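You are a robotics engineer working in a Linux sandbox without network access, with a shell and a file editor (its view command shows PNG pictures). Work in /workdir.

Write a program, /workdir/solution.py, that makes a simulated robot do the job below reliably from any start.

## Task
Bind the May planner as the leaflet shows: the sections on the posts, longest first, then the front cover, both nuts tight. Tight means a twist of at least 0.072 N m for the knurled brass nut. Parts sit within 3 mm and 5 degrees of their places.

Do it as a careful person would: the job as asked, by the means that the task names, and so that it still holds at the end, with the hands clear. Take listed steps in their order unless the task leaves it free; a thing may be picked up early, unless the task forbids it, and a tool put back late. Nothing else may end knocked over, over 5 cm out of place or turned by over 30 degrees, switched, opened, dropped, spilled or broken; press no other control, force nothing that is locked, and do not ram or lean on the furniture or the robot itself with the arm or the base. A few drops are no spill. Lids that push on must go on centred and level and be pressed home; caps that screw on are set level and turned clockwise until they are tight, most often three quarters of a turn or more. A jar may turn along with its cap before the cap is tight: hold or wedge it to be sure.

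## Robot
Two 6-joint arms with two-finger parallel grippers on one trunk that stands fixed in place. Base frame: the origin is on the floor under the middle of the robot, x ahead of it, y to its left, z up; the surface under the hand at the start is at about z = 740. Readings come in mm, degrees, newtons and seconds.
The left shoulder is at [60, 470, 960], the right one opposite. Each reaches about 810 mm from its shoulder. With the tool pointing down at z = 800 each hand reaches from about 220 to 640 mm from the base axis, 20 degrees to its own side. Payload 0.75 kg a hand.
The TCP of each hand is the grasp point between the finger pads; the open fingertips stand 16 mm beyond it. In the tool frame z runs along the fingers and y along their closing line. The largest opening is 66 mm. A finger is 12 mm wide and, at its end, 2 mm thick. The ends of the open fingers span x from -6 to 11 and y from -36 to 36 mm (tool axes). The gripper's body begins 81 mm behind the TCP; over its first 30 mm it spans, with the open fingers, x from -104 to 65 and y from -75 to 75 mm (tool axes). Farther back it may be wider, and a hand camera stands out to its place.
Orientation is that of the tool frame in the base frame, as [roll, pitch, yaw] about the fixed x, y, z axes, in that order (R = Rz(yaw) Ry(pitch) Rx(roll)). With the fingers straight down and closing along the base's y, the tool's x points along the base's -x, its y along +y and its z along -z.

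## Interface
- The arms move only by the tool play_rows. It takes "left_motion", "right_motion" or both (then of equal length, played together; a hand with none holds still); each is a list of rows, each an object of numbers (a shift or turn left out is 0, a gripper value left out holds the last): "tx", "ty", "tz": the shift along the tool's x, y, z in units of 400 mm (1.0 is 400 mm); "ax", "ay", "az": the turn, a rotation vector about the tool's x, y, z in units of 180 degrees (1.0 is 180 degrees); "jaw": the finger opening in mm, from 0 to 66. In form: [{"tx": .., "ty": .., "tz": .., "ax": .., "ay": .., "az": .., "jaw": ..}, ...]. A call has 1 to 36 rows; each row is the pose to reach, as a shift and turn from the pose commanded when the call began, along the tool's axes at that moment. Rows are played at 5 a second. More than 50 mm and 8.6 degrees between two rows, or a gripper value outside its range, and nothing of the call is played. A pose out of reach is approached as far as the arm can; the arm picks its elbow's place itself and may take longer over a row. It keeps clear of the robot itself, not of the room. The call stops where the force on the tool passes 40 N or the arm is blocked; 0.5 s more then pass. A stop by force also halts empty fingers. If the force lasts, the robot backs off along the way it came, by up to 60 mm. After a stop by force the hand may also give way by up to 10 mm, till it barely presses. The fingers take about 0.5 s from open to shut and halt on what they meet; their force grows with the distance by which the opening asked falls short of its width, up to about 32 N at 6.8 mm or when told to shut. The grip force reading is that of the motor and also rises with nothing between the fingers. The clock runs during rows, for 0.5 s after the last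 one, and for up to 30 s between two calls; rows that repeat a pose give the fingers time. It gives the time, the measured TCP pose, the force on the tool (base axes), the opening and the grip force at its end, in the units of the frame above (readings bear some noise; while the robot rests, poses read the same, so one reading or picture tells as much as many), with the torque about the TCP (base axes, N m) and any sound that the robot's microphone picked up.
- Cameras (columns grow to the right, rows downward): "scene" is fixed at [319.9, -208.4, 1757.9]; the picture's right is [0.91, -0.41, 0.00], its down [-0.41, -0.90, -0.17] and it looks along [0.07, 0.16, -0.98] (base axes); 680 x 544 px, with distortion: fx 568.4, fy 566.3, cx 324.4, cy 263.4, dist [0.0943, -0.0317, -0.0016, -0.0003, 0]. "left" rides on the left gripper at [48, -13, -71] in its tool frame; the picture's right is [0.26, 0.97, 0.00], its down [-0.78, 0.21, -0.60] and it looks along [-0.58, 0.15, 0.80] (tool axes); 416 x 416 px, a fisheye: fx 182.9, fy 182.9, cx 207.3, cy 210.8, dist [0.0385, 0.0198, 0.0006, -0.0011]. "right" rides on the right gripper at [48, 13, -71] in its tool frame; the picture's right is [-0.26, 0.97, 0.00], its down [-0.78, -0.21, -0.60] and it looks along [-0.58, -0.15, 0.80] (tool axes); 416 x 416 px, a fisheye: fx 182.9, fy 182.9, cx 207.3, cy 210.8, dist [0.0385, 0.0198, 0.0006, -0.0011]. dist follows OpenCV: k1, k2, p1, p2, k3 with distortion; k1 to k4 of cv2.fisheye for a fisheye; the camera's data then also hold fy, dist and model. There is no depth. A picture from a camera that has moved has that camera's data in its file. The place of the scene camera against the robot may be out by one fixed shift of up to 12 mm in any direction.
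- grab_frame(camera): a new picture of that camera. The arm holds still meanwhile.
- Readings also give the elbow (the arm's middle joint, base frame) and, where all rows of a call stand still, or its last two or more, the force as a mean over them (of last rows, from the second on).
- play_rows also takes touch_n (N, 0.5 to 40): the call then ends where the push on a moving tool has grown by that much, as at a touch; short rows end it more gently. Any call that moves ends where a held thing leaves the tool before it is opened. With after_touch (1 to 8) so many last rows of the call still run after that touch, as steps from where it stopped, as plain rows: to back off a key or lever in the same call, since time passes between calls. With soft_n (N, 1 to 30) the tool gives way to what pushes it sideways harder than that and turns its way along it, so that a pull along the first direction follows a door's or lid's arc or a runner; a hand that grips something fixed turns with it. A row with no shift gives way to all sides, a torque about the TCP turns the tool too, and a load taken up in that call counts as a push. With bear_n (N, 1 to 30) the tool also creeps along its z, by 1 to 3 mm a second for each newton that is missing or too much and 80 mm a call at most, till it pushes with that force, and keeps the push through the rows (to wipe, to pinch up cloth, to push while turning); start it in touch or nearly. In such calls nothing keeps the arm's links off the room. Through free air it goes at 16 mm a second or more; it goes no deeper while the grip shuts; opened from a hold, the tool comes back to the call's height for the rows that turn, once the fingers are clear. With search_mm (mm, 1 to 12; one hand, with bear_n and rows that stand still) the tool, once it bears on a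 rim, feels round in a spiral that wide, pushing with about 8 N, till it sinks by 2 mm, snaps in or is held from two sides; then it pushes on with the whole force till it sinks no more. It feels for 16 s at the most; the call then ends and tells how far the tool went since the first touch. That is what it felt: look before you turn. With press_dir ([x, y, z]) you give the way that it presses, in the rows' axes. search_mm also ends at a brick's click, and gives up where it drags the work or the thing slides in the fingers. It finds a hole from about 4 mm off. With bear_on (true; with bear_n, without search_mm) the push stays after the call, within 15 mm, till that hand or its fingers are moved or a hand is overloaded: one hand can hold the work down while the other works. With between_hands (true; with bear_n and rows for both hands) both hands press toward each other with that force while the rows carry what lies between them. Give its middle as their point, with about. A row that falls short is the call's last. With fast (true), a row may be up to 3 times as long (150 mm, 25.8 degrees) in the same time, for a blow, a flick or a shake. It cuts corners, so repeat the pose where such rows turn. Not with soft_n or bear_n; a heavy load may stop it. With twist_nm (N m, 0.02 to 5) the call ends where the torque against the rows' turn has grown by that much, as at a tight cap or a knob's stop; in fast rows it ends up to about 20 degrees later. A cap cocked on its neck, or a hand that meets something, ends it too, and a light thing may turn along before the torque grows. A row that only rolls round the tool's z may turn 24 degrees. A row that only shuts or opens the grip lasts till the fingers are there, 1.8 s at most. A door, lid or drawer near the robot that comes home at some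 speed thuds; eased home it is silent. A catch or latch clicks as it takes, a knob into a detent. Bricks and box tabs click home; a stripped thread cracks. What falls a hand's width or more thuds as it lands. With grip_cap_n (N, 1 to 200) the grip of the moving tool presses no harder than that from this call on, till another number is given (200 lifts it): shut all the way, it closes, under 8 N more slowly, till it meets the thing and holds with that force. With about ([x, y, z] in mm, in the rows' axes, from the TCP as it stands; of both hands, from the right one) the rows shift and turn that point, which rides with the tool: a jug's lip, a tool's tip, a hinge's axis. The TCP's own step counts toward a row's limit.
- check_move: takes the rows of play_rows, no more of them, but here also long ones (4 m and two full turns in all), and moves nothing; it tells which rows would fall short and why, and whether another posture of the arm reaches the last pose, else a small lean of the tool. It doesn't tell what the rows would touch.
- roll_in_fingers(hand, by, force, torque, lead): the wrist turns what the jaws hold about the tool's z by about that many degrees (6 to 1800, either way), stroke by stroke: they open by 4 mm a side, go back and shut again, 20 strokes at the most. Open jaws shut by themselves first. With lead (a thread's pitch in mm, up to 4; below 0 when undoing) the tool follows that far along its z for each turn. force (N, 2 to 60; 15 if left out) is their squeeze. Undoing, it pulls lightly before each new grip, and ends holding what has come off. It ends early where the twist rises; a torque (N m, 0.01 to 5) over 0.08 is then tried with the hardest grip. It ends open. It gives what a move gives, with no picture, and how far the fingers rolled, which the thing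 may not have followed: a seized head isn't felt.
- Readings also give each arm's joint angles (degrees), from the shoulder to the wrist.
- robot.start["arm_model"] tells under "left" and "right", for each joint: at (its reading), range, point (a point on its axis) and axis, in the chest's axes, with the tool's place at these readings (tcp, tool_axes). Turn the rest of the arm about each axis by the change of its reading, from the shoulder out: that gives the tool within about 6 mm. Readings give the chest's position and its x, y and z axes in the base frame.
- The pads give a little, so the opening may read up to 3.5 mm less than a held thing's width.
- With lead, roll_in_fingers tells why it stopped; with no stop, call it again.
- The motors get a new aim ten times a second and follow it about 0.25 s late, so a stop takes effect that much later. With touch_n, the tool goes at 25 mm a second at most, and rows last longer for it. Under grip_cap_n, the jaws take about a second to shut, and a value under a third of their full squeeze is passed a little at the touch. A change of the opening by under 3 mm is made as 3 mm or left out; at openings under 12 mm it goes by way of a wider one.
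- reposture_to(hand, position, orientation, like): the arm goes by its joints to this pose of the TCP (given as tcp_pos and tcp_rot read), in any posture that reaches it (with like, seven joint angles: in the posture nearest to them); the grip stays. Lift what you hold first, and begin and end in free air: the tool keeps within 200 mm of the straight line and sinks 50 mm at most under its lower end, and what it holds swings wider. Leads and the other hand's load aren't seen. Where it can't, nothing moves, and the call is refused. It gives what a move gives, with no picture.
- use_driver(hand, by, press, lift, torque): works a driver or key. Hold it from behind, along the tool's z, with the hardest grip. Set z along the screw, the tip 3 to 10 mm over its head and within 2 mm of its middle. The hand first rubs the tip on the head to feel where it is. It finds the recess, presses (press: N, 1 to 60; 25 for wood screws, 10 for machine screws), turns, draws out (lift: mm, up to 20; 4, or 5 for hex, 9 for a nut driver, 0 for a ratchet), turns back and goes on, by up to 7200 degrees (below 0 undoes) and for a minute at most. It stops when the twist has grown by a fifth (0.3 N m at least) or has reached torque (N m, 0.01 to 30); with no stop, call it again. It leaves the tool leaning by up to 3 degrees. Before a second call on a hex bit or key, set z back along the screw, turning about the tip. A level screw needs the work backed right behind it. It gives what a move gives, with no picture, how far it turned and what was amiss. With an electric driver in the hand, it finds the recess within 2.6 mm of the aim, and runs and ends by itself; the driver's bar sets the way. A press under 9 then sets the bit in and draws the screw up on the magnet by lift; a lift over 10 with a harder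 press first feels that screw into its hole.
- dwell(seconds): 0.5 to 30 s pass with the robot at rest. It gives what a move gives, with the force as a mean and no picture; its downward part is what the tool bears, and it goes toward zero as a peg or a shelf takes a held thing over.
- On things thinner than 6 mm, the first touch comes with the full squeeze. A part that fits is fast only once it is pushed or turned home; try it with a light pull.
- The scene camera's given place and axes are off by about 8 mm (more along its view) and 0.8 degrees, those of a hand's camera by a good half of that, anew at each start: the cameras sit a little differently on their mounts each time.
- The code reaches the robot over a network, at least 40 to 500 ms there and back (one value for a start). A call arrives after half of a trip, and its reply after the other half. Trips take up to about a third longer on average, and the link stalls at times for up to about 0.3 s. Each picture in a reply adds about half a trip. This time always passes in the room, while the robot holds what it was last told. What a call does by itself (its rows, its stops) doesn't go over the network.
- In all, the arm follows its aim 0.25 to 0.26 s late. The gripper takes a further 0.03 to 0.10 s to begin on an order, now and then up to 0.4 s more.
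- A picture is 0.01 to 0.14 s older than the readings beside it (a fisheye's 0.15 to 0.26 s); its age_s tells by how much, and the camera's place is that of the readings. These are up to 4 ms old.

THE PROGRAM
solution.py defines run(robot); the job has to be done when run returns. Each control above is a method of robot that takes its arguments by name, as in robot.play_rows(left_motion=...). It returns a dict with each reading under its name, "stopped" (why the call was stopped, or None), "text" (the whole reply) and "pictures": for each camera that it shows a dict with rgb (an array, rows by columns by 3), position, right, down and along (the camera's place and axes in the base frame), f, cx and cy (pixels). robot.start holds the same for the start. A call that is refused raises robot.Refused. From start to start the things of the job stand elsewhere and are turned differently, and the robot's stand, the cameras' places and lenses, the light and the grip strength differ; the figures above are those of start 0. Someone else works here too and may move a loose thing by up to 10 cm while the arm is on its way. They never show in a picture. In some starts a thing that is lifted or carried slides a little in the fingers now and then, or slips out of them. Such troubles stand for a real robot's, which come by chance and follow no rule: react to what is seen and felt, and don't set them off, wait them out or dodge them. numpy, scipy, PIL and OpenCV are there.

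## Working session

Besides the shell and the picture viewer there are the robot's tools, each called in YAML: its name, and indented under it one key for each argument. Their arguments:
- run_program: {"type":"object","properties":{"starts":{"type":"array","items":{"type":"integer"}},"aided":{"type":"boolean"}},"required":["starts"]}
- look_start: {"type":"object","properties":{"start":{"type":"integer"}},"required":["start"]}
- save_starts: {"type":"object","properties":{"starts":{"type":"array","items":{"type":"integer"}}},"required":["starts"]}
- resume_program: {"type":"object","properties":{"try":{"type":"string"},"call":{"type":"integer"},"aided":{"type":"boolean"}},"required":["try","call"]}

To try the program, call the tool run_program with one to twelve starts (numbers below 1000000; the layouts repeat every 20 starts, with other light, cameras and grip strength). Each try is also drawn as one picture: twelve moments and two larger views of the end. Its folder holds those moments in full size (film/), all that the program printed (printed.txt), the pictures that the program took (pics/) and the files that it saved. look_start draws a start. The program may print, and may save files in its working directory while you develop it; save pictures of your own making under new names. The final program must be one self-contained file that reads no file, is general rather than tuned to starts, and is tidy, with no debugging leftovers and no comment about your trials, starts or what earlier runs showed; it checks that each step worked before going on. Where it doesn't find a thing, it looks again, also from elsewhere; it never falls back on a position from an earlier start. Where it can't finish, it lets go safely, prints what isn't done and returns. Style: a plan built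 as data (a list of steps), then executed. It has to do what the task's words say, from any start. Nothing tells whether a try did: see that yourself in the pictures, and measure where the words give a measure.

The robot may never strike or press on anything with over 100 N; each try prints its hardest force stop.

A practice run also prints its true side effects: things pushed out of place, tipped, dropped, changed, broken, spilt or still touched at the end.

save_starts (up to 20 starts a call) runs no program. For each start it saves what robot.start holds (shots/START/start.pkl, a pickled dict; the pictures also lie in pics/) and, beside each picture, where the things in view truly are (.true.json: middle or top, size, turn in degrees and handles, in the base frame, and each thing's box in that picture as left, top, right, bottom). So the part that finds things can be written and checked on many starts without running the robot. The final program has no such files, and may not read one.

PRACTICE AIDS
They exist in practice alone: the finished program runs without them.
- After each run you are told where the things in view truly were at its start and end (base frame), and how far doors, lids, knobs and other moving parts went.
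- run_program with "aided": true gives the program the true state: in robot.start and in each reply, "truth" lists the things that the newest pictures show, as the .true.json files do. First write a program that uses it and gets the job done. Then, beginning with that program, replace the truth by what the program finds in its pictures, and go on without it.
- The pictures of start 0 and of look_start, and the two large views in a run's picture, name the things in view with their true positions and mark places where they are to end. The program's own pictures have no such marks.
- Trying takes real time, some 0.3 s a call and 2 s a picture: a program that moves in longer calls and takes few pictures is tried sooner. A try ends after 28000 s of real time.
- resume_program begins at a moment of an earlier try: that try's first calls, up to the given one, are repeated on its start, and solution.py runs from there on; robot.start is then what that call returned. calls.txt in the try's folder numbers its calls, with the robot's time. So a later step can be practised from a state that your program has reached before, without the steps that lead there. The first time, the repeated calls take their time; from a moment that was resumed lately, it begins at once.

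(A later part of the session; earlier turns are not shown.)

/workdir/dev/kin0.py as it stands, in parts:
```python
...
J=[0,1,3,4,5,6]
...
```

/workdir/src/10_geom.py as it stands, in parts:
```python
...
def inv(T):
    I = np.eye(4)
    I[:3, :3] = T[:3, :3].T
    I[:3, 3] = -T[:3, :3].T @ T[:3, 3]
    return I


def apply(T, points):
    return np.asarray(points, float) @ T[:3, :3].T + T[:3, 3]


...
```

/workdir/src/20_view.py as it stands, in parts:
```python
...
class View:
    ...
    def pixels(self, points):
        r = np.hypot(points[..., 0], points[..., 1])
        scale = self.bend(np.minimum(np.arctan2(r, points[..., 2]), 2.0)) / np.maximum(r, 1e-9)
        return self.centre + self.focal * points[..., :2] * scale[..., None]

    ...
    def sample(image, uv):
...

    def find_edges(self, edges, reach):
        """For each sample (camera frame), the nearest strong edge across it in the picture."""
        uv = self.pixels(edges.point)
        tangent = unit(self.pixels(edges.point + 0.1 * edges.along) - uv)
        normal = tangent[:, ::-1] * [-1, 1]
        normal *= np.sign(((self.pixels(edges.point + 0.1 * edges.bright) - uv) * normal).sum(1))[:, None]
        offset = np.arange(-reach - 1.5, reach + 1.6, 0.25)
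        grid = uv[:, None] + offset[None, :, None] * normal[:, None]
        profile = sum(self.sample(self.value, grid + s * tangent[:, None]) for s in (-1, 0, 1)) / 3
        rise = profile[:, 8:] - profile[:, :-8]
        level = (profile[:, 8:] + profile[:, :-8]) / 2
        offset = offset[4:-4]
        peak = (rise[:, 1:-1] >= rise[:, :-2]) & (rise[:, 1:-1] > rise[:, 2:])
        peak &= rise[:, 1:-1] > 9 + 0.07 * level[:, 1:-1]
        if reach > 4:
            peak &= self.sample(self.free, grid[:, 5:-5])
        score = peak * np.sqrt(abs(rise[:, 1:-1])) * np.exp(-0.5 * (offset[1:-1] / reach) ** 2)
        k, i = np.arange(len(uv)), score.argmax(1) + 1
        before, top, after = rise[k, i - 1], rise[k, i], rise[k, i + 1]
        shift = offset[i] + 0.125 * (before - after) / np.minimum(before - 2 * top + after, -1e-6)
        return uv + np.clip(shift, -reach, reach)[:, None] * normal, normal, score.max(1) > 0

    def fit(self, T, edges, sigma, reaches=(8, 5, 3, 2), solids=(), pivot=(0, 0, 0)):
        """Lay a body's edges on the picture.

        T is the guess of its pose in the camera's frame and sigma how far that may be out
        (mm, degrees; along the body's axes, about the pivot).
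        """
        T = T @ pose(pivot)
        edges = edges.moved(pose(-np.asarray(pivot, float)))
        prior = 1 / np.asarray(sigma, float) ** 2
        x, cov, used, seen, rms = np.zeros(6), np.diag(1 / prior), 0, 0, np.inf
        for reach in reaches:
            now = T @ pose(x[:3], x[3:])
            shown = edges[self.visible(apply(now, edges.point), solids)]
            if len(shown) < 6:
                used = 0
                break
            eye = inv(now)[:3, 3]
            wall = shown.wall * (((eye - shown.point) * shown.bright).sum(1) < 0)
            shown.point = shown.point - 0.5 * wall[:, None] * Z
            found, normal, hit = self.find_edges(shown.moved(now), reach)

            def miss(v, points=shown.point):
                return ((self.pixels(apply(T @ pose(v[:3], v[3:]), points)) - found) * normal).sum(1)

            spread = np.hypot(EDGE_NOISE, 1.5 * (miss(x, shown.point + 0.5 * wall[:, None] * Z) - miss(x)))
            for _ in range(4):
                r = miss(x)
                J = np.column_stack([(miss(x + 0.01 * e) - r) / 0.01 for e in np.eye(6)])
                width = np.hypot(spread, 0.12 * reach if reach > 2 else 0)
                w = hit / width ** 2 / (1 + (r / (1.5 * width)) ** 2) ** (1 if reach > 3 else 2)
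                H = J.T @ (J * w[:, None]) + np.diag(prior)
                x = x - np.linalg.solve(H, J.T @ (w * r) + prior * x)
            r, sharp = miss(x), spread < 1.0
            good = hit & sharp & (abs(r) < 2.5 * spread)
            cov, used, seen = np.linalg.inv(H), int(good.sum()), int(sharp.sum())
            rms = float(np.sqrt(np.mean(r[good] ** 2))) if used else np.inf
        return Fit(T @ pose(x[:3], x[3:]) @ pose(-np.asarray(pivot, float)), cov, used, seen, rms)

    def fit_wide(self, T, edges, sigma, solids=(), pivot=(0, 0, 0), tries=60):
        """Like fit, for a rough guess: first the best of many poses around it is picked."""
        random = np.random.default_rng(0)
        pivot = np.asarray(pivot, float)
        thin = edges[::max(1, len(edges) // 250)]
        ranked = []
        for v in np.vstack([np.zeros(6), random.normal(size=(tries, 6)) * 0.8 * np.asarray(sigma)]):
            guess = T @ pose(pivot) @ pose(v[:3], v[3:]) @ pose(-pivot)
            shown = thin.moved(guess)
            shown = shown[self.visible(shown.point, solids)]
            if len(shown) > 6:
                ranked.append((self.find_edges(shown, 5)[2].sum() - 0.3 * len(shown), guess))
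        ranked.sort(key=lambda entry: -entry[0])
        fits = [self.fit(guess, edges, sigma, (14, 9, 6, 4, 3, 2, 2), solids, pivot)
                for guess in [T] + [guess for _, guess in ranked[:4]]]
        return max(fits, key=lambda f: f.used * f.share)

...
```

View /tmp/m.png

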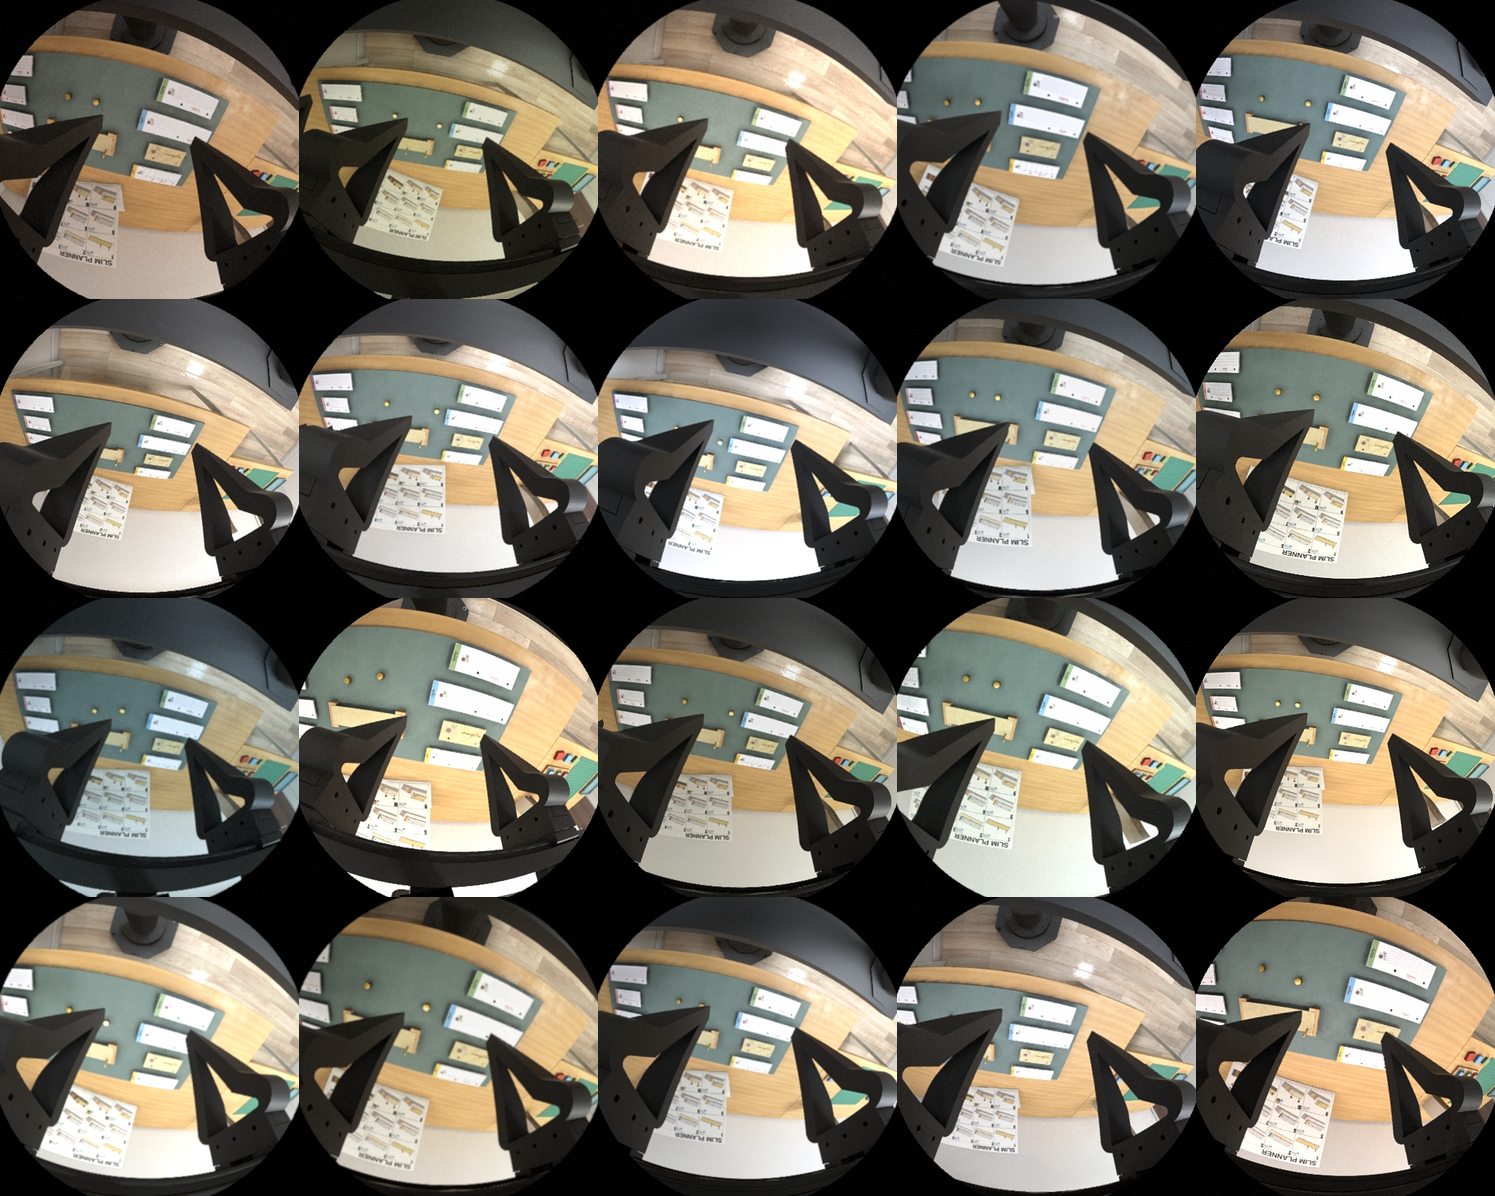

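```bash
cd /workdir; python - <<'EOF'
import re
s=open('src/20_view.py').read()
s=s.replace('''        T is the guess of its pose in the camera's frame and sigma how far that may be out
        (mm, degrees; along the body's axes, about the pivot).
''','''        T is the guess of its pose in the camera's frame and doubt the covariance of that guess
        (mm, degrees; along the body's axes, about the pivot).
''')
s=s.replace("def fit(self, T, edges, sigma, reaches","def fit(self, T, edges, doubt, reaches")
s=s.replace("prior = 1 / np.asarray(sigma, float) ** 2\n        x, cov, used, seen, rms = np.zeros(6), np.diag(1 / prior), 0, 0, np.inf","prior = np.linalg.inv(doubt)\n        x, cov, used, seen, rms = np.zeros(6), doubt, 0, 0, np.inf")
s=s.replace("H = J.T @ (J * w[:, None]) + np.diag(prior)","H = J.T @ (J * w[:, None]) + prior").replace("prior * x)","prior @ x)")
s=s.replace("def fit_wide(self, T, edges, sigma,","def fit_wide(self, T, edges, doubt,")
s=s.replace("random.normal(size=(tries, 6)) * 0.8 * np.asarray(sigma)","0.8 * random.multivariate_normal(np.zeros(6), doubt, tries)")
s=s.replace("self.fit(guess, edges, sigma, (14","self.fit(guess, edges, doubt, (14")
s=s.replace('''    def find_edges(''','''    def top_down(self, T, low, high, z, step=1.0):
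        """The picture laid on the plane z of a body; rows run along its x, columns along its y."""
        x, y = np.meshgrid(np.arange(low[0], high[0], step), np.arange(low[1], high[1], step), indexing="ij")
        points = np.stack([x, y, np.full_like(x, z)], -1)
        uv = self.pixels(apply(T, points))
        return points, np.maximum(self.sample(self.rgb, uv), 0), self.sample(self.free, uv)

    def find_edges(''')
open('src/20_view.py','w').write(s)
s=open('src/10_geom.py').read()
s+='''

def spread(*sigmas):
    """A covariance from standard deviations."""
    return np.diag(np.square(np.array(sigmas, float)))
'''
open('src/10_geom.py','w').write(s)
s=open('src/20_view.py').read()
s=s.replace("spread = np.hypot(EDGE","blur = np.hypot(EDGE").replace("np.hypot(spread,","np.hypot(blur,").replace("spread < 1.0","blur < 1.0").replace("2.5 * spread","2.5 * blur")
open('src/20_view.py','w').write(s)
EOF
python - <<'EOF'
import pickle,numpy as np
p=pickle.load(open('/tmp/poses.pkl','rb')); print(type(p), len(p)); 
print(p[0] if isinstance(p,list) else list(p.items())[0])
f=pickle.load(open('/tmp/fing.pkl','rb')); print(str(f)[:1200])
L=pickle.load(open('/workdir/runs/006_start0/log.pkl','rb'))
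print([(i,t) for i,(t,c,r) in enumerate(L) if t.startswith('grab')])
EOF
```

```text
<class 'dict'> 6
((0, 'left'), [('grab survey', {'stopped': None, 'text': 'taken', 'clock': 3.5, 'left_tcp_pos': [400.2, 272.5, 948.5], 'left_tcp_rot': [179.5, -0.3, -90.5], 'left_force': [1.9, -0.9, -0.1], 'left_mean force': [2.16, -1.29, 0.44], 'left_wrist_torque': [0.01, -0.01, -0.03], 'left_gripper_width': 65.9, 'left_gripper_force': 0.1, 'left_joint angles': [29.9, 10.0, 0.0, 98.9, 0.6, 71.4, 119.1], 'left_elbow': [156.0, 415.0, 1245.0], 'right_tcp_pos': [400.2, -322.8, 954.5], 'right_tcp_rot': [179.7, -0.7, 90.5], 'right_force': [-0.4, 0.2, -0.1], 'right_mean force': [0.41, -0.24, 0.86], 'right_wrist_torque': [-0.03, -0.03, 0.04], 'right_gripper_width': 65.9, 'right_gripper_force': 0.0, 'right_joint angles': [23.1, 5.1, 0.0, 104.3, 0.6, 70.1, 112.3], 'right_elbow': [139.0, -436.0, 1253.9], "left joints allow a turn about the tool's z of": [290.0, -50.0], "right joints allow a turn about the tool's z of": [60.0, -280.0], 'chest position': [-0.0, -0.0, 959.9], 'chest axes': [[1.0, 0.0, 0.0], [0.0, 1.0, 0.0], [0.0, 0.0, 1.0]], 'pictures': {'left': {'position': array([ 413.5,  225. , 1018.5]), 'right': array([-0.9691, -0.2465,  0.0091]), 'down': array([-0.1929,  0.7803,  0.5949]), 'along': array([-0.1537,  0.5747, -0.8037]), 'f': 182.9, 'cx': 207.3, 'cy': 210.8, 'fy': 182.9, 'dist': array([ 0.0385,  0.0198,  0.0006, -0.0011]), 'model': 'fisheye', 'age_s': 0.248, 'rgb': array([[[0, 0, 0],
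        [0, 0, 0],
        [0, 0, 0],
        ...,
        [0, 0, 0],
        [0, 0, 1],
        [1, 0, 1]],

       [[0, 0, 0],
        [1, 1, 2],
        [0, 0, 0],
        ...,
        [1, 0, 0],
        [0, 0, 2],
        [0, 1, 3]],

       [[0, 0, 0],
        [5, 3, 4],
        [0, 0, 0],
        ...,
        [3, 1, 2],
        [3, 1, 5],
        [0, 0, 1]],

       ...,

       [[1, 0, 1],
        [2, 0, 1],
        [0, 0, 0],
        ...,
        [0, 0, 0],
        [1, 0, 0],
        [0, 0, 0]],

       [[1, 0, 1],
        [0, 0, 0],
        [0, 0, 0],
        ...,
        [0, 0, 0],
        [2, 2, 0],
        [0, 0, 0]],

       [[4, 3, 3],
        [0, 0, 0],
        [0, 0, 0],
        ...,
        [0, 2, 1],
        [0, 0, 0],
        [0, 0, 1]]], shape=(416, 416, 3), dtype=uint8)}}, 'taken': ''}, array([[-9.56457261e-01, -2.88250060e-01,  4.58411526e-02,
         3.61635582e+01],
       [-2.11138036e-01,  7.91745587e-01,  5.73201235e-01,
        -3.60827900e+02],
       [-2.01519821e-01,  5.38563672e-01, -8.18131367e-01,
         7.46369552e+01],
       [ 0.00000000e+00,  0.00000000e+00,  0.00000000e+00,
         1.00000000e+00]]), array([[ 2.50947946e-01, -7.77782712e-01, -5.76263118e-01,
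         4.43727859e+01],
       [ 9.67986902e-01,  1.98467349e-01,  1.53662188e-01,
        -1.11473736e+01],
       [-5.14637961e-03, -5.96376361e-01,  8.02688452e-01,
        -6.43306785e+01],
       [ 0.00000000e+00,  0.00000000e+00,  0.00000000e+00,
         1.00000000e+00]]), array([[-9.68265030e-03, -9.99920019e-01, -8.13648191e-03,
         4.00691347e+02],
       [-9.99946507e-01,  9.71186311e-03, -3.55854050e-03,
         2.72869540e+02],
       [ 3.63727628e-03,  8.10159056e-03, -9.99960566e-01,
         9.47831085e+02],
       [ 0.00000000e+00,  0.00000000e+00,  0.00000000e+00,
         1.00000000e+00]]), array([[ 4.03269694e-02, -9.98708084e-01, -3.09176070e-02,
         3.98533887e+02],
       [-9.98496171e-01, -3.91297624e-02, -3.83960678e-02,
         2.72311110e+02],
       [ 3.71366647e-02,  3.24195093e-02, -9.98784183e-01,
         9.49693124e+02],
       [ 0.00000000e+00,  0.00000000e+00,  0.00000000e+00,
         1.00000000e+00]]), array([[ 6.123234e-17, -1.000000e+00,  0.000000e+00,  4.000000e+02],
       [-1.000000e+00, -6.123234e-17,  0.000000e+00,  2.750000e+02],
       [ 0.000000e+00,  0.000000e+00, -1.000000e+00,  9.500000e+02],
       [ 0.000000e+00,  0.000000e+00,  0.000000e+00,  1.000000e+00]])), ('grab far', {'stopped': None, 'text': 'taken', 'clock': 21.9, 'left_tcp_pos': [436.7, 274.0, 878.0], 'left_tcp_rot': [179.3, -12.3, -90.0], 'left_force': [-1.9, 0.7, -0.1], 'left_mean force': [-0.88, 0.51, -0.5], 'left_wrist_torque': [0.01, -0.05, -0.04], 'left_gripper_width': 65.9, 'left_gripper_force': 0.2, 'left_joint angles': [22.0, 18.3, 0.0, 102.3, 14.1, 56.1, 104.4], 'left_elbow': [199.9, 413.0, 1226.0], 'right_tcp_pos': [436.0, -325.0, 874.1], 'right_tcp_rot': [-178.6, -12.1, 90.0], 'right_force': [-0.6, -0.8, -1.8], 'right_mean force': [-0.47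, -0.2, -0.8], 'right_wrist_torque': [-0.03, -0.03, 0.06], 'right_gripper_width': 65.7, 'right_gripper_force': 0.2, 'right_joint angles': [15.1, 16.3, 0.0, 106.3, 14.6, 56.4, 96.9], 'right_elbow': [196.9, -433.1, 1230.9], "left joints allow a turn about the tool's z of": [280.0, -70.0], "right joints allow a turn about the tool's z of": [70.0, -270.0], 'chest position': [-0.0, -0.0, 959.9], 'chest axes': [[1.0, 0.0, 0.0], [0.0, 1.0, 0.0], [0.0, 0.0, 1.0]], 'pictures': {'left': {'position': array([450.6, 242.7, 956.7]), 'right': array([-0.9668, -0.2472,  0.0651]), 'down': array([-0.198 ,  0.8852,  0.4209]), 'along': array([-0.1616,  0.3941, -0.9048]), 'f': 182.9, 'cx': 207.3, 'cy': 210.8, 'fy': 182.9, 'dist': array([ 0.0385,  0.0198,  0.0006, -0.0011]), 'model': 'fisheye', 'age_s': 0.23, 'rgb': array([[[0, 0, 0],
        [0, 2, 1],
        [0, 0, 0],
        ...,
        [0, 0, 0],
        [0, 0, 0],
        [0, 0, 0]],

       [[0, 0, 0],
        [0, 0, 0],
        [0, 0, 0],
        ...,
        [0, 0, 1],
        [0, 0, 0],
        [2, 2, 1]],

       [[0, 0, 0],
        [0, 0, 0],
        [0, 0, 0],
        ...,
        [2, 3, 2],
        [2, 2, 2],
        [2, 0, 1]],

       ...,

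       [[0, 2, 0],
        [0, 1, 1],
        [0, 1, 0],
        ...,
        [1, 1, 2],
        [2, 1, 2],
        [3, 1, 1]],

       [[1, 0, 1],
        [0, 0, 1],
        [1, 3, 5],
        ...,
        [0, 0, 0],
        [0, 0, 0],
        [0, 0, 0]],

       [[0, 2, 3],
        [0, 0, 3],
        [1, 4, 5],
        ...,
        [0, 0, 0],
        [0, 0, 0],
        [2, 3, 0]]], shape=(416, 416, 3), dtype=uint8)}}, 'taken': ''}, array([[-9.50412904e-01, -2.94767707e-01,  9.91327980e-02,
         7.26205890e+01],
       [-2.35174387e-01,  8.89796167e-01,  3.91095627e-01,
        -3.21560535e+02],
       [-2.03490345e-01,  3.48388836e-01, -9.14995573e-01,
         9.44018164e+01],
       [ 0.00000000e+00,  0.00000000e+00,  0.00000000e+00,
         1.00000000e+00]]), array([[ 2.50947946e-01, -7.77782712e-01, -5.76263118e-01,
         4.43727859e+01],
       [ 9.67986902e-01,  1.98467349e-01,  1.53662188e-01,
        -1.11473736e+01],
       [-5.14637961e-03, -5.96376361e-01,  8.02688452e-01,
        -6.43306785e+01],
       [ 0.00000000e+00,  0.00000000e+00,  0.00000000e+00,
         1.00000000e+00]]), array([[-5.75091200e-04, -9.99934360e-01, -1.14431337e-02,
         4.37120553e+02],
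       [-9.77443437e-01,  2.97883395e-03, -2.11176358e-01,
         2.74746065e+02],
       [ 2.11196583e-01,  1.10635703e-02, -9.77380990e-01,
         8.77699973e+02],
       [ 0.00000000e+00,  0.00000000e+00,  0.00000000e+00,
         1.00000000e+00]]), array([[ 6.16743869e-02, -9.97930451e-01, -1.81957193e-02,
         4.37575090e+02],
       [-9.66803063e-01, -5.52016019e-02, -2.49488718e-01,
         2.75875611e+02],
       [ 2.47967956e-01,  3.29787409e-02, -9.68206742e-01,
         8.81018282e+02],
       [ 0.00000000e+00,  0.00000000e+00,  0.00000000e+00,
         1.00000000e+00]]), array([[ 6.25704135e-17, -1.00000000e+00, -1.27309193e-17,
         4.40000000e+02],
       [-9.78147601e-01, -5.85561929e-17, -2.07911691e-01,
         2.75000000e+02],
       [ 2.07911691e-01,  2.54618387e-17, -9.78147601e-01,
         8.80000000e+02],
       [ 0.00000000e+00,  0.00000000e+00,  0.00000000e+00,
         1.00000000e+00]])), ('grab pick', {'stopped': None, 'text': 'taken', 'clock': 25.1, 'left_tcp_pos': [314.5, 263.0, 809.9], 'left_tcp_rot': [179.7, -12.3, -90.0], 'left_force': [2.1, -0.9, -1.1], 'left_mean force': [1.48, -0.57, -1.28], 'left_wrist_torque': [0.0, -0.01, -0.06], 'left_gripper_width': 65.9, 'left_gripper_force': 0.0, 'left_joint angles': [32.8, 11.7, 0.0, 130.3, 19.5, 33.0, 106.7], 'left_elbow': [160.1, 405.0, 1242.1], 'right_tcp_pos': [314.3, -314.7, 811.3], 'right_tcp_rot': [-179.5, -12.3, 89.8], 'right_force': [1.5, 1.5, -1.0], 'right_mean force': [1.77, 0.37, -1.42], 'right_wrist_torque': [0.0, 0.05, 0.05], 'right_gripper_width': 65.7, 'right_gripper_force': 0.0, 'right_joint angles': [23.8, 8.3, 0.0, 135.5, 21.2, 33.4, 96.4], 'right_elbow': [153.2, -429.0, 1248.1], "left joints allow a turn about the tool's z of": [280.0, -70.0], "right joints allow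 a turn about the tool's z of": [80.0, -270.0], 'chest position': [-0.0, -0.0, 959.9], 'chest axes': [[1.0, 0.0, 0.0], [0.0, 1.0, 0.0], [0.0, 0.0, 1.0]], 'pictures': {'left': {'position': array([327.8, 231.8, 888.5]), 'right': array([-0.9671, -0.2477,  0.0584]), 'down': array([-0.2014,  0.8851,  0.4194]), 'along': array([-0.1556,  0.3939, -0.9059]), 'f': 182.9, 'cx': 207.3, 'cy': 210.8, 'fy': 182.9, 'dist': array([ 0.0385,  0.0198,  0.0006, -0.0011]), 'model': 'fisheye', 'age_s': 0.241, 'rgb': array([[[0, 0, 0],
        [0, 2, 2],
        [7, 8, 6],
        ...,
        [3, 2, 1],
        [0, 0, 0],
        [0, 0, 0]],

       [[0, 2, 1],
        [0, 0, 0],
        [5, 4, 3],
        ...,
        [2, 0, 1],
        [0, 0, 0],
        [0, 0, 0]],

       [[0, 2, 2],
        [0, 0, 1],
        [2, 4, 4],
        ...,
        [2, 2, 3],
        [0, 0, 1],
        [0, 0, 0]],

       ...,

       [[2, 4, 4],
        [3, 5, 3],
        [0, 3, 1],
        ...,
        [7, 5, 3],
        [5, 1, 1],
        [5, 7, 2]],

       [[0, 0, 2],
        [2, 3, 5],
        [2, 3, 4],
        ...,
        [3, 3, 3],
        [2, 0, 2],
        [1, 2, 1]],

       [[1, 0, 3],
        [0, 1, 3],
        [0, 0, 1],
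        ...,
        [0, 2, 2],
        [2, 4, 4],
        [2, 4, 5]]], shape=(416, 416, 3), dtype=uint8)}}, 'taken': ''}, array([[-9.46162824e-01, -3.11678520e-01,  8.73636725e-02,
        -3.30322518e+01],
       [-2.51423416e-01,  8.77635710e-01,  4.08095365e-01,
        -3.14348017e+02],
       [-2.03868038e-01,  3.64159390e-01, -9.08749559e-01,
         5.12141134e+00],
       [ 0.00000000e+00,  0.00000000e+00,  0.00000000e+00,
         1.00000000e+00]]), array([[ 2.50947946e-01, -7.77782712e-01, -5.76263118e-01,
         4.43727859e+01],
       [ 9.67986902e-01,  1.98467349e-01,  1.53662188e-01,
        -1.11473736e+01],
       [-5.14637961e-03, -5.96376361e-01,  8.02688452e-01,
        -6.43306785e+01],
       [ 0.00000000e+00,  0.00000000e+00,  0.00000000e+00,
         1.00000000e+00]]), array([[-1.49496490e-03, -9.99988455e-01, -4.56672470e-03,
         3.14849494e+02],
       [-9.77421667e-01,  2.42611572e-03, -2.11284168e-01,
         2.63830389e+02],
       [ 2.11292808e-01,  4.14775325e-03, -9.77414009e-01,
         8.09405193e+02],
       [ 0.00000000e+00,  0.00000000e+00,  0.00000000e+00,
         1.00000000e+00]]), array([[ 7.55968009e-02, -9.97099369e-01, -8.83022488e-03,
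         3.15718217e+02],
       [-9.70676592e-01, -7.15611637e-02, -2.29490638e-01,
         2.66233209e+02],
       [ 2.28193069e-01,  2.59200507e-02, -9.73270812e-01,
         8.12376075e+02],
       [ 0.00000000e+00,  0.00000000e+00,  0.00000000e+00,
         1.00000000e+00]]), array([[ 6.25704135e-17, -1.00000000e+00, -1.27309193e-17,
         3.13000000e+02],
       [-9.78147601e-01, -5.85561929e-17, -2.07911691e-01,
         2.65000000e+02],
       [ 2.07911691e-01,  2.54618387e-17, -9.78147601e-01,
         8.10000000e+02],
       [ 0.00000000e+00,  0.00000000e+00,  0.00000000e+00,
         1.00000000e+00]])), ('grab pick', {'stopped': None, 'text': 'taken', 'clock': 27.8, 'left_tcp_pos': [393.0, 262.5, 810.5], 'left_tcp_rot': [179.7, -12.6, -89.8], 'left_force': [-1.9, 0.6, 0.2], 'left_mean force': [-1.62, 0.52, 0.39], 'left_wrist_torque': [0.01, -0.03, 0.05], 'left_gripper_width': 65.9, 'left_gripper_force': 0.1, 'left_joint angles': [26.1, 20.7, 0.0, 114.8, 17.8, 40.4, 103.1], 'left_elbow': [205.1, 399.0, 1219.9], 'right_tcp_pos': [394.4, -312.6, 810.2], 'right_tcp_rot': [-179.5, -12.6, 89.8], 'right_force': [-1.5, 0.6, 0.0], 'right_mean force': [-1.37, -0.72, 1.0], 'right_wrist_torque': [-0.01, 0.01, -0.06], 'right_gripper_width': 65.7, 'right_gripper_force': 0.1, 'right_joint angles': [18.8, 18.4, 0.0, 118.9, 18.8, 40.5, 94.8], 'right_elbow': [202.9, -420.9, 1226.0], "left joints allow a turn about the tool's z of": [270.0, -70.0], "right joints allow a turn about the tool's z of": [80.0, -270.0], 'chest position': [-0.0, -0.0, 959.9], 'chest axes': [[1.0, 0.0, 0.0], [0.0, 1.0, 0.0], [0.0, 0.0, 1.0]], 'pictures': {'left': {'position': array([406.5, 231.6, 889.6]), 'right': array([-0.966 , -0.2516,  0.0602]), 'down': array([-0.2053,  0.8869,  0.4139]), 'along':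 array([-0.1575,  0.3875, -0.9083]), 'f': 182.9, 'cx': 207.3, 'cy': 210.8, 'fy': 182.9, 'dist': array([ 0.0385,  0.0198,  0.0006, -0.0011]), 'model': 'fisheye', 'age_s': 0.234, 'rgb': array([[[0, 0, 0],
        [0, 0, 0],
        [2, 0, 0],
        ...,
        [0, 0, 0],
        [0, 0, 0],
        [0, 0, 0]],

       [[0, 0, 1],
        [2, 0, 2],
        [1, 0, 0],
        ...,
        [0, 0, 0],
        [0, 0, 0],
        [0, 0, 0]],

       [[0, 0, 0],
        [2, 1, 1],
        [0, 0, 0],
        ...,
        [0, 0, 0],
        [0, 0, 0],
        [0, 0, 0]],

       ...,

       [[0, 0, 0],
        [2, 1, 1],
        [1, 0, 0],
        ...,
        [3, 3, 3],
        [0, 0, 0],
        [0, 0, 1]],

       [[0, 0, 0],
        [0, 0, 0],
        [0, 0, 0],
        ...,
        [3, 4, 6],
        [1, 0, 2],
        [2, 0, 1]],

       [[4, 2, 1],
        [0, 0, 0],
        [3, 2, 1],
        ...,
        [4, 4, 4],
        [1, 2, 2],
        [0, 0, 0]]], shape=(416, 416, 3), dtype=uint8)}}, 'taken': ''}, array([[-9.46109064e-01, -3.10975000e-01,  9.04001519e-02,
         4.08388721e+01],
       [-2.52829075e-01,  8.83706360e-01,  3.93878824e-01,
        -2.95120827e+02],
       [-2.02373657e-01,  3.49796539e-01, -9.14706119e-01,
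         2.70916383e+01],
       [ 0.00000000e+00,  0.00000000e+00,  0.00000000e+00,
         1.00000000e+00]]), array([[ 2.50947946e-01, -7.77782712e-01, -5.76263118e-01,
         4.43727859e+01],
       [ 9.67986902e-01,  1.98467349e-01,  1.53662188e-01,
        -1.11473736e+01],
       [-5.14637961e-03, -5.96376361e-01,  8.02688452e-01,
        -6.43306785e+01],
       [ 0.00000000e+00,  0.00000000e+00,  0.00000000e+00,
         1.00000000e+00]]), array([[ 2.88458753e-03, -9.99988562e-01, -3.81510216e-03,
         3.93392339e+02],
       [-9.76069695e-01, -1.98599157e-03, -2.17448860e-01,
         2.63074234e+02],
       [ 2.17438796e-01,  4.35105587e-03, -9.76064259e-01,
         8.10308060e+02],
       [ 0.00000000e+00,  0.00000000e+00,  0.00000000e+00,
         1.00000000e+00]]), array([[ 7.58424321e-02, -9.97096678e-01, -6.79267679e-03,
         3.94588208e+02],
< truncated lines 318-1634 >
...[-5.14637961e-03, -5.96376361e-01,  8.02688452e-01,
        -6.43306785e+01],
       [ 0.00000000e+00,  0.00000000e+00,  0.00000000e+00,
         1.00000000e+00]]), array([[-2.23409590e-03, -9.99997398e-01, -4.61399078e-04,
         4.47074695e+02],
       [-9.78554193e-01,  2.28122740e-03, -2.05976912e-01,
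         2.06576029e+01],
       [ 2.05977428e-01, -8.66817133e-06, -9.78556743e-01,
         8.28026867e+02],
       [ 0.00000000e+00,  0.00000000e+00,  0.00000000e+00,
         1.00000000e+00]]), array([[ 5.30597018e-02, -9.98246628e-01, -2.62361832e-02,
         4.48818520e+02],
       [-9.70141628e-01, -4.53035520e-02, -2.38270457e-01,
         2.47867085e+01],
       [ 2.36664088e-01,  3.80953729e-02, -9.70844402e-01,
         8.31962752e+02],
       [ 0.00000000e+00,  0.00000000e+00,  0.00000000e+00,
         1.00000000e+00]]), array([[ 6.25704135e-17, -1.00000000e+00, -1.27309193e-17,
         4.45000000e+02],
       [-9.78147601e-01, -5.85561929e-17, -2.07911691e-01,
         2.00000000e+01],
       [ 2.07911691e-01,  2.54618387e-17, -9.78147601e-01,
         8.25000000e+02],
       [ 0.00000000e+00,  0.00000000e+00,  0.00000000e+00,
         1.00000000e+00]])), ('grab stack', {'stopped': None, 'text': 'taken', 'clock': 67.8, 'left_tcp_pos': [446.0, 21.0, 828.3], 'left_tcp_rot': [179.8, -11.7, -90.1], 'left_force': [-0.6, 0.8, 0.4], 'left_mean force': [-0.07, 0.39, 0.05], 'left_wrist_torque': [0.0, -0.01, 0.0], 'left_gripper_width': 65.9, 'left_gripper_force': 0.1, 'left_joint angles': [46.6, 51.7, 0.0, 52.9, 9.0, 67.3, 133.5], 'left_elbow': [247.0, 271.9, 1098.8], 'right_tcp_pos': [398.5, -348.2, 896.2], 'right_tcp_rot': [-179.7, -12.5, 90.2], 'right_force': [0.1, -0.7, 0.3], 'right_mean force': [0.55, 0.54, -0.39], 'right_wrist_torque': [-0.04, -0.01, 0.04], 'right_gripper_width': 65.7, 'right_gripper_force': 0.1, 'right_joint angles': [13.0, 6.8, 0.0, 115.4, 14.8, 56.2, 94.6], 'right_elbow': [152.1, -449.1, 1251.0], "left joints allow a turn about the tool's z of": [310.0, -40.0], 'chest position': [-0.0, -0.0, 959.9], 'chest axes': [[1.0, 0.0, 0.0], [0.0, 1.0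, 0.0], [0.0, 0.0, 1.0]], 'pictures': {'left': {'position': array([459. , -11.6, 906.8]), 'right': array([-0.9672, -0.2478,  0.0561]), 'down': array([-0.201 ,  0.8815,  0.4273]), 'along': array([-0.1553,  0.4019, -0.9023]), 'f': 182.9, 'cx': 207.3, 'cy': 210.8, 'fy': 182.9, 'dist': array([ 0.0385,  0.0198,  0.0006, -0.0011]), 'model': 'fisheye', 'age_s': 0.239, 'rgb': array([[[0, 0, 0],
        [0, 0, 0],
        [0, 0, 0],
        ...,
        [3, 4, 3],
        [2, 2, 2],
        [3, 1, 1]],

       [[0, 0, 1],
        [1, 0, 0],
        [2, 0, 0],
        ...,
        [0, 1, 0],
        [0, 0, 0],
        [3, 0, 3]],

       [[0, 0, 0],
        [0, 0, 0],
        [0, 0, 0],
        ...,
        [0, 1, 2],
        [1, 2, 2],
        [6, 4, 6]],

       ...,

       [[0, 0, 0],
        [0, 0, 0],
        [0, 2, 0],
        ...,
        [2, 2, 2],
        [1, 0, 0],
        [0, 0, 0]],

       [[2, 2, 3],
        [0, 0, 0],
        [0, 0, 0],
        ...,
        [0, 0, 0],
        [0, 1, 0],
        [2, 2, 0]],

       [[2, 2, 2],
        [3, 2, 1],
        [6, 7, 4],
        ...,
        [0, 0, 0],
        [0, 0, 0],
        [5, 6, 4]]], shape=(416, 416, 3), dtype=uint8)}}, 'taken': ''}, array([[-9.52806426e-01, -2.85337196e-01,  1.03646509e-01,
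         1.26232336e+01],
       [-2.21217847e-01,  8.86403752e-01,  4.06633807e-01,
        -7.80886685e+01],
       [-2.07900405e-01,  3.64514847e-01, -9.07692871e-01,
         1.37371266e+02],
       [ 0.00000000e+00,  0.00000000e+00,  0.00000000e+00,
         1.00000000e+00]]), array([[ 2.50947946e-01, -7.77782712e-01, -5.76263118e-01,
         4.43727859e+01],
       [ 9.67986902e-01,  1.98467349e-01,  1.53662188e-01,
        -1.11473736e+01],
       [-5.14637961e-03, -5.96376361e-01,  8.02688452e-01,
        -6.43306785e+01],
       [ 0.00000000e+00,  0.00000000e+00,  0.00000000e+00,
         1.00000000e+00]]), array([[-1.96395030e-03, -9.99987617e-01, -4.57258825e-03,
         4.46071602e+02],
       [-9.79257006e-01,  2.84966319e-03, -2.02602063e-01,
         2.11368214e+01],
       [ 2.02612584e-01,  4.07983870e-03, -9.79250476e-01,
         8.27991326e+02],
       [ 0.00000000e+00,  0.00000000e+00,  0.00000000e+00,
         1.00000000e+00]]), array([[ 5.27599372e-02, -9.98155092e-01, -3.00466559e-02,
         4.47911598e+02],
       [-9.71090759e-01, -4.42683164e-02, -2.34569932e-01,
         2.52525847e+01],
       [ 2.32807057e-01,  4.15539248e-02, -9.71634780e-01,
         8.31763052e+02],
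       [ 0.00000000e+00,  0.00000000e+00,  0.00000000e+00,
         1.00000000e+00]]), array([[ 6.25704135e-17, -1.00000000e+00, -1.27309193e-17,
         4.45000000e+02],
       [-9.78147601e-01, -5.85561929e-17, -2.07911691e-01,
         2.00000000e+01],
       [ 2.07911691e-01,  2.54618387e-17, -9.78147601e-01,
         8.30000000e+02],
       [ 0.00000000e+00,  0.00000000e+00,  0.00000000e+00,
         1.00000000e+00]])), ('grab stack', {'stopped': None, 'text': 'taken', 'clock': 70.1, 'left_tcp_pos': [402.0, 61.1, 826.3], 'left_tcp_rot': [179.3, -11.2, -89.5], 'left_force': [2.1, -3.5, -1.5], 'left_mean force': [2.05, -2.46, -0.98], 'left_wrist_torque': [0.05, 0.01, -0.05], 'left_gripper_width': 65.9, 'left_gripper_force': 0.0, 'left_joint angles': [47.1, 39.3, 0.0, 76.8, 9.7, 56.4, 132.6], 'left_elbow': [221.1, 297.1, 1154.0], 'right_tcp_pos': [398.4, -348.5, 896.4], 'right_tcp_rot': [-179.8, -12.5, 90.2], 'right_force': [0.8, 1.0, -1.2], 'right_mean force': [0.85, 0.1, -0.13], 'right_wrist_torque': [0.0, -0.01, 0.06], 'right_gripper_width': 65.7, 'right_gripper_force': 0.2, 'right_joint angles': [13.0, 6.8, 0.0, 115.4, 14.8, 56.2, 94.6], 'right_elbow': [152.1, -449.1, 1251.0], "left joints allow a turn about the tool's z of": [300.0, -40.0], 'chest position': [-0.0, -0.0, 959.9], 'chest axes': [[1.0, 0.0, 0.0], [0.0, 1.0, 0.0], [0.0, 0.0, 1.0]], 'pictures': {'left': {'position': array([415.9,  27.8, 904. ]), 'right': array([-0.9647, -0.2562,  0.0609]), 'down': array([-0.2048,  0.8753,  0.4381]), 'along': array([-0.1655,  0.4101, -0.8968]), 'f': 182.9, 'cx': 207.3, 'cy': 210.8, 'fy': 182.9, 'dist': array([ 0.0385,  0.0198,  0.0006, -0.0011]), 'model': 'fisheye', 'age_s': 0.233, 'rgb': array([[[7, 6, 6],
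        [2, 0, 0],
        [0, 0, 0],
        ...,
        [3, 2, 4],
        [1, 1, 2],
        [0, 0, 0]],

       [[5, 5, 1],
        [3, 2, 1],
        [0, 0, 0],
        ...,
        [0, 0, 0],
        [0, 0, 0],
        [0, 0, 0]],

       [[1, 0, 0],
        [1, 0, 0],
        [2, 3, 1],
        ...,
        [0, 1, 1],
        [0, 0, 0],
        [0, 2, 1]],

       ...,

       [[1, 0, 1],
        [1, 0, 1],
        [0, 0, 0],
        ...,
        [0, 0, 1],
        [1, 0, 0],
        [2, 1, 0]],

       [[0, 0, 0],
        [0, 0, 0],
        [0, 0, 0],
        ...,
        [0, 0, 0],
        [0, 0, 0],
        [2, 0, 0]],

       [[0, 0, 0],
        [1, 0, 1],
        [0, 0, 0],
        ...,
        [0, 0, 0],
        [0, 0, 0],
        [0, 0, 0]]], shape=(416, 416, 3), dtype=uint8)}}, 'taken': ''}, array([[-9.47275560e-01, -3.02286790e-01,  1.06262459e-01,
        -1.65241353e+01],
       [-2.32554580e-01,  8.76746481e-01,  4.20991657e-01,
        -1.23130237e+02],
       [-2.20425453e-01,  3.74083286e-01, -9.00818691e-01,
         1.08845584e+02],
       [ 0.00000000e+00,  0.00000000e+00,  0.00000000e+00,
         1.00000000e+00]]), array([[ 2.50947946e-01, -7.77782712e-01, -5.76263118e-01,
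         4.43727859e+01],
       [ 9.67986902e-01,  1.98467349e-01,  1.53662188e-01,
        -1.11473736e+01],
       [-5.14637961e-03, -5.96376361e-01,  8.02688452e-01,
        -6.43306785e+01],
       [ 0.00000000e+00,  0.00000000e+00,  0.00000000e+00,
         1.00000000e+00]]), array([[ 7.47983289e-03, -9.99916690e-01, -1.05197710e-02,
         4.02099330e+02],
       [-9.81314092e-01, -5.31714369e-03, -1.92339234e-01,
         6.12563988e+01],
       [ 1.92267275e-01,  1.17618649e-02, -9.81272110e-01,
         8.25642736e+02],
       [ 0.00000000e+00,  0.00000000e+00,  0.00000000e+00,
         1.00000000e+00]]), array([[ 7.01831353e-02, -9.96975884e-01, -3.33678719e-02,
         4.03330465e+02],
       [-9.73346905e-01, -6.11216467e-02, -2.21042860e-01,
         6.55305914e+01],
       [ 2.18334901e-01,  4.79919958e-02, -9.74693100e-01,
         8.28787023e+02],
       [ 0.00000000e+00,  0.00000000e+00,  0.00000000e+00,
         1.00000000e+00]]), array([[ 6.25704135e-17, -1.00000000e+00, -1.27309193e-17,
         4.00000000e+02],
       [-9.78147601e-01, -5.85561929e-17, -2.07911691e-01,
         6.00000000e+01],
       [ 2.07911691e-01,  2.54618387e-17, -9.78147601e-01,
         8.35000000e+02],
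       [ 0.00000000e+00,  0.00000000e+00,  0.00000000e+00,
         1.00000000e+00]])), ('grab stack', {'stopped': None, 'text': 'taken', 'clock': 72.5, 'left_tcp_pos': [488.1, 21.7, 839.9], 'left_tcp_rot': [179.7, -24.9, -90.0], 'left_force': [-3.3, 3.2, 0.1], 'left_mean force': [-2.47, 2.18, 0.35], 'left_wrist_torque': [0.05, -0.03, 0.02], 'left_gripper_width': 65.9, 'left_gripper_force': 0.0, 'left_joint angles': [40.3, 51.9, 0.0, 53.0, 22.0, 60.5, 121.8], 'left_elbow': [268.0, 292.9, 1098.0], 'right_tcp_pos': [398.4, -348.5, 896.5], 'right_tcp_rot': [-179.8, -12.5, 90.2], 'right_force': [0.8, 0.3, 0.0], 'right_mean force': [0.48, 0.0, -0.16], 'right_wrist_torque': [-0.06, 0.01, 0.02], 'right_gripper_width': 65.7, 'right_gripper_force': 0.2, 'right_joint angles': [13.0, 6.7, 0.0, 115.4, 14.8, 56.2, 94.6], 'right_elbow': [152.1, -449.1, 1251.0], "left joints allow a turn about the tool's z of": [290.0, -50.0], 'chest position': [-0.0, -0.0, 959.9], 'chest axes': [[1.0, 0.0, 0.0], [0.0, 1.0, 0.0], [0.0, 0.0, 1.0]], 'pictures': {'left': {'position': array([501.6,   8.4, 923.7]), 'right': array([-0.9669, -0.2292,  0.1122]), 'down': array([-0.2016,  0.9555,  0.2155]), 'along': array([-0.1566,  0.1856, -0.9701]), 'f': 182.9, 'cx': 207.3, 'cy': 210.8, 'fy': 182.9, 'dist': array([ 0.0385,  0.0198,  0.0006, -0.0011]), 'model': 'fisheye', 'age_s': 0.236, 'rgb': array([[[2, 0, 0],
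        [2, 3, 3],
        [2, 2, 3],
        ...,
        [0, 0, 1],
        [3, 3, 4],
        [5, 6, 4]],

       [[0, 0, 1],
        [0, 1, 2],
        [3, 5, 4],
        ...,
        [0, 0, 0],
        [6, 4, 5],
        [5, 5, 5]],

       [[2, 3, 6],
        [1, 1, 2],
        [5, 6, 3],
        ...,
        [1, 1, 1],
        [1, 0, 0],
        [0, 0, 0]],

       ...,

       [[0, 1, 1],
        [0, 0, 0],
        [0, 0, 0],
        ...,
        [5, 3, 3],
        [0, 0, 0],
        [0, 0, 0]],

       [[0, 1, 1],
        [0, 0, 0],
        [0, 0, 0],
        ...,
        [2, 0, 2],
        [2, 3, 4],
        [1, 2, 3]],

       [[0, 1, 0],
        [0, 1, 0],
        [1, 0, 2],
        ...,
        [1, 0, 1],
        [0, 0, 0],
        [2, 2, 2]]], shape=(416, 416, 3), dtype=uint8)}}, 'taken': ''}, array([[-9.51416381e-01, -2.63297193e-01,  1.59629128e-01,
         4.65073743e+01],
       [-2.32429124e-01,  9.54168511e-01,  1.88518316e-01,
        -5.63658774e+01],
       [-2.01949431e-01,  1.42256955e-01, -9.69009487e-01,
         1.75004430e+02],
       [ 0.00000000e+00,  0.00000000e+00,  0.00000000e+00,
         1.00000000e+00]]), array([[ 2.50947946e-01, -7.77782712e-01, -5.76263118e-01,
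         4.43727859e+01],
       [ 9.67986902e-01,  1.98467349e-01,  1.53662188e-01,
        -1.11473736e+01],
       [-5.14637961e-03, -5.96376361e-01,  8.02688452e-01,
        -6.43306785e+01],
       [ 0.00000000e+00,  0.00000000e+00,  0.00000000e+00,
         1.00000000e+00]]), array([[-7.45059209e-04, -9.99985786e-01, -5.27943812e-03,
         4.88563215e+02],
       [-9.07336574e-01,  2.89551003e-03, -4.20395002e-01,
         2.23090413e+01],
       [ 4.20404314e-01,  4.47700813e-03, -9.07325834e-01,
         8.39520247e+02],
       [ 0.00000000e+00,  0.00000000e+00,  0.00000000e+00,
         1.00000000e+00]]), array([[ 5.83993762e-02, -9.98120179e-01, -1.85908908e-02,
         4.91575125e+02],
       [-8.90187098e-01, -4.36374235e-02, -4.53500502e-01,
         2.59718529e+01],
       [ 4.51836743e-01,  4.30335176e-02, -8.91062104e-01,
         8.44890848e+02],
       [ 0.00000000e+00,  0.00000000e+00,  0.00000000e+00,
         1.00000000e+00]]), array([[ 6.69693334e-17, -1.00000000e+00, -2.58779051e-17,
         4.90000000e+02],
       [-9.06307787e-01, -4.97583531e-17, -4.22618262e-01,
         2.50000000e+01],
       [ 4.22618262e-01,  5.17558102e-17, -9.06307787e-01,
         8.40000000e+02],
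       [ 0.00000000e+00,  0.00000000e+00,  0.00000000e+00,
         1.00000000e+00]]))])
(array([[ 8.20938506e+00, -4.02085585e-02,  1.62508520e+01],
       [-1.44861869e+00, -4.02085585e-02,  1.62578894e+01],
       [-1.44861869e+00, -4.02085585e-02,  1.62578894e+01],
       [-2.59139569e+01,  6.78199651e+00, -5.07649231e+01],
       [ 8.20938506e+00,  2.09329104e+00,  1.62508520e+01],
       [ 1.69933016e+01,  2.11648801e+01, -2.74781359e+01]]), {(0, 'left'): array([-3.62721408,  1.55262641,  6.26932147, -0.27287917,  0.0486533 ,
        0.29312611]), (0, 'right'): array([-1.06265965, -3.14631773, -0.39867401,  0.21245055, -0.01655619,
       -0.17907766]), (6, 'left'): array([ 1.02520217, -3.30504777, -3.89980315, -0.03881279,  0.07748515,
        0.08939275]), (6, 'right'): array([ 0.15323489, -1.31727887,  0.90648611, -0.06243577, -0.02407782,
        0.15493742]), (8, 'left'): array([ 3.50057157, -5.08936838,  2.58850332, -0.37625186, -0.09885372,
       -0.06349303]), (8, 'right'): array([ 0.66221373,  2.97273352, -1.59078761, -0.27242152,  0.24601141,
        0.3038645 ]), (9, 'left'): array([-5.29526862, -6.62678311, -2.80768337,  0.10689675,  0.06245349,
       -0.06647939]), (9, 'right'): array([-0.82844283,  1.65241983, -1.67872258,  0.28552217,  0.0934046 
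[(1, 'grab survey'), (2, 'grab survey'), (4, 'grab jaw'), (5, 'grab jaw'), (7, 'grab jaw'), (8, 'grab jaw'), (10, 'grab jaw'), (11, 'grab jaw'), (13, 'grab jaw'), (14, 'grab jaw'), (16, 'grab jaw'), (17, 'grab jaw'), (19, 'grab far'), (20, 'grab far'), (22, 'grab pick'), (23, 'grab pick'), (25, 'grab pick'), (26, 'grab pick'), (28, 'grab pick'), (29, 'grab pick'), (31, 'grab pick'), (32, 'grab pick'), (34, 'grab pick'), (35, 'grab pick'), (37, 'grab pick'), (38, 'grab pick'), (41, 'grab stack'), (43, 'grab stack'), (45, 'grab stack'), (47, 'grab stack'), (49, 'grab stack'), (51, 'grab stack'), (53, 'grab stack'), (55, 'grab stack'), (57, 'grab stack'), (59, 'grab stack'), (61, 'grab stack'), (63, 'grab stack'), (65, 'grab stack'), (67, 'grab stack'), (69, 'grab stack'), (72, 'grab stack'), (74, 'grab stack'), (76, 'grab stack'), (78, 'grab stack'), (80, 'grab stack'), (82, 'grab stack'), (84, 'grab stack'), (86, 'grab stack'), (88, 'grab stack'), (90, 'grab stack'), (92, 'grab stack'), (94, 'grab stack'), (96, 'grab stack'), (98, 'grab stack'), (100, 'grab stack')]
```

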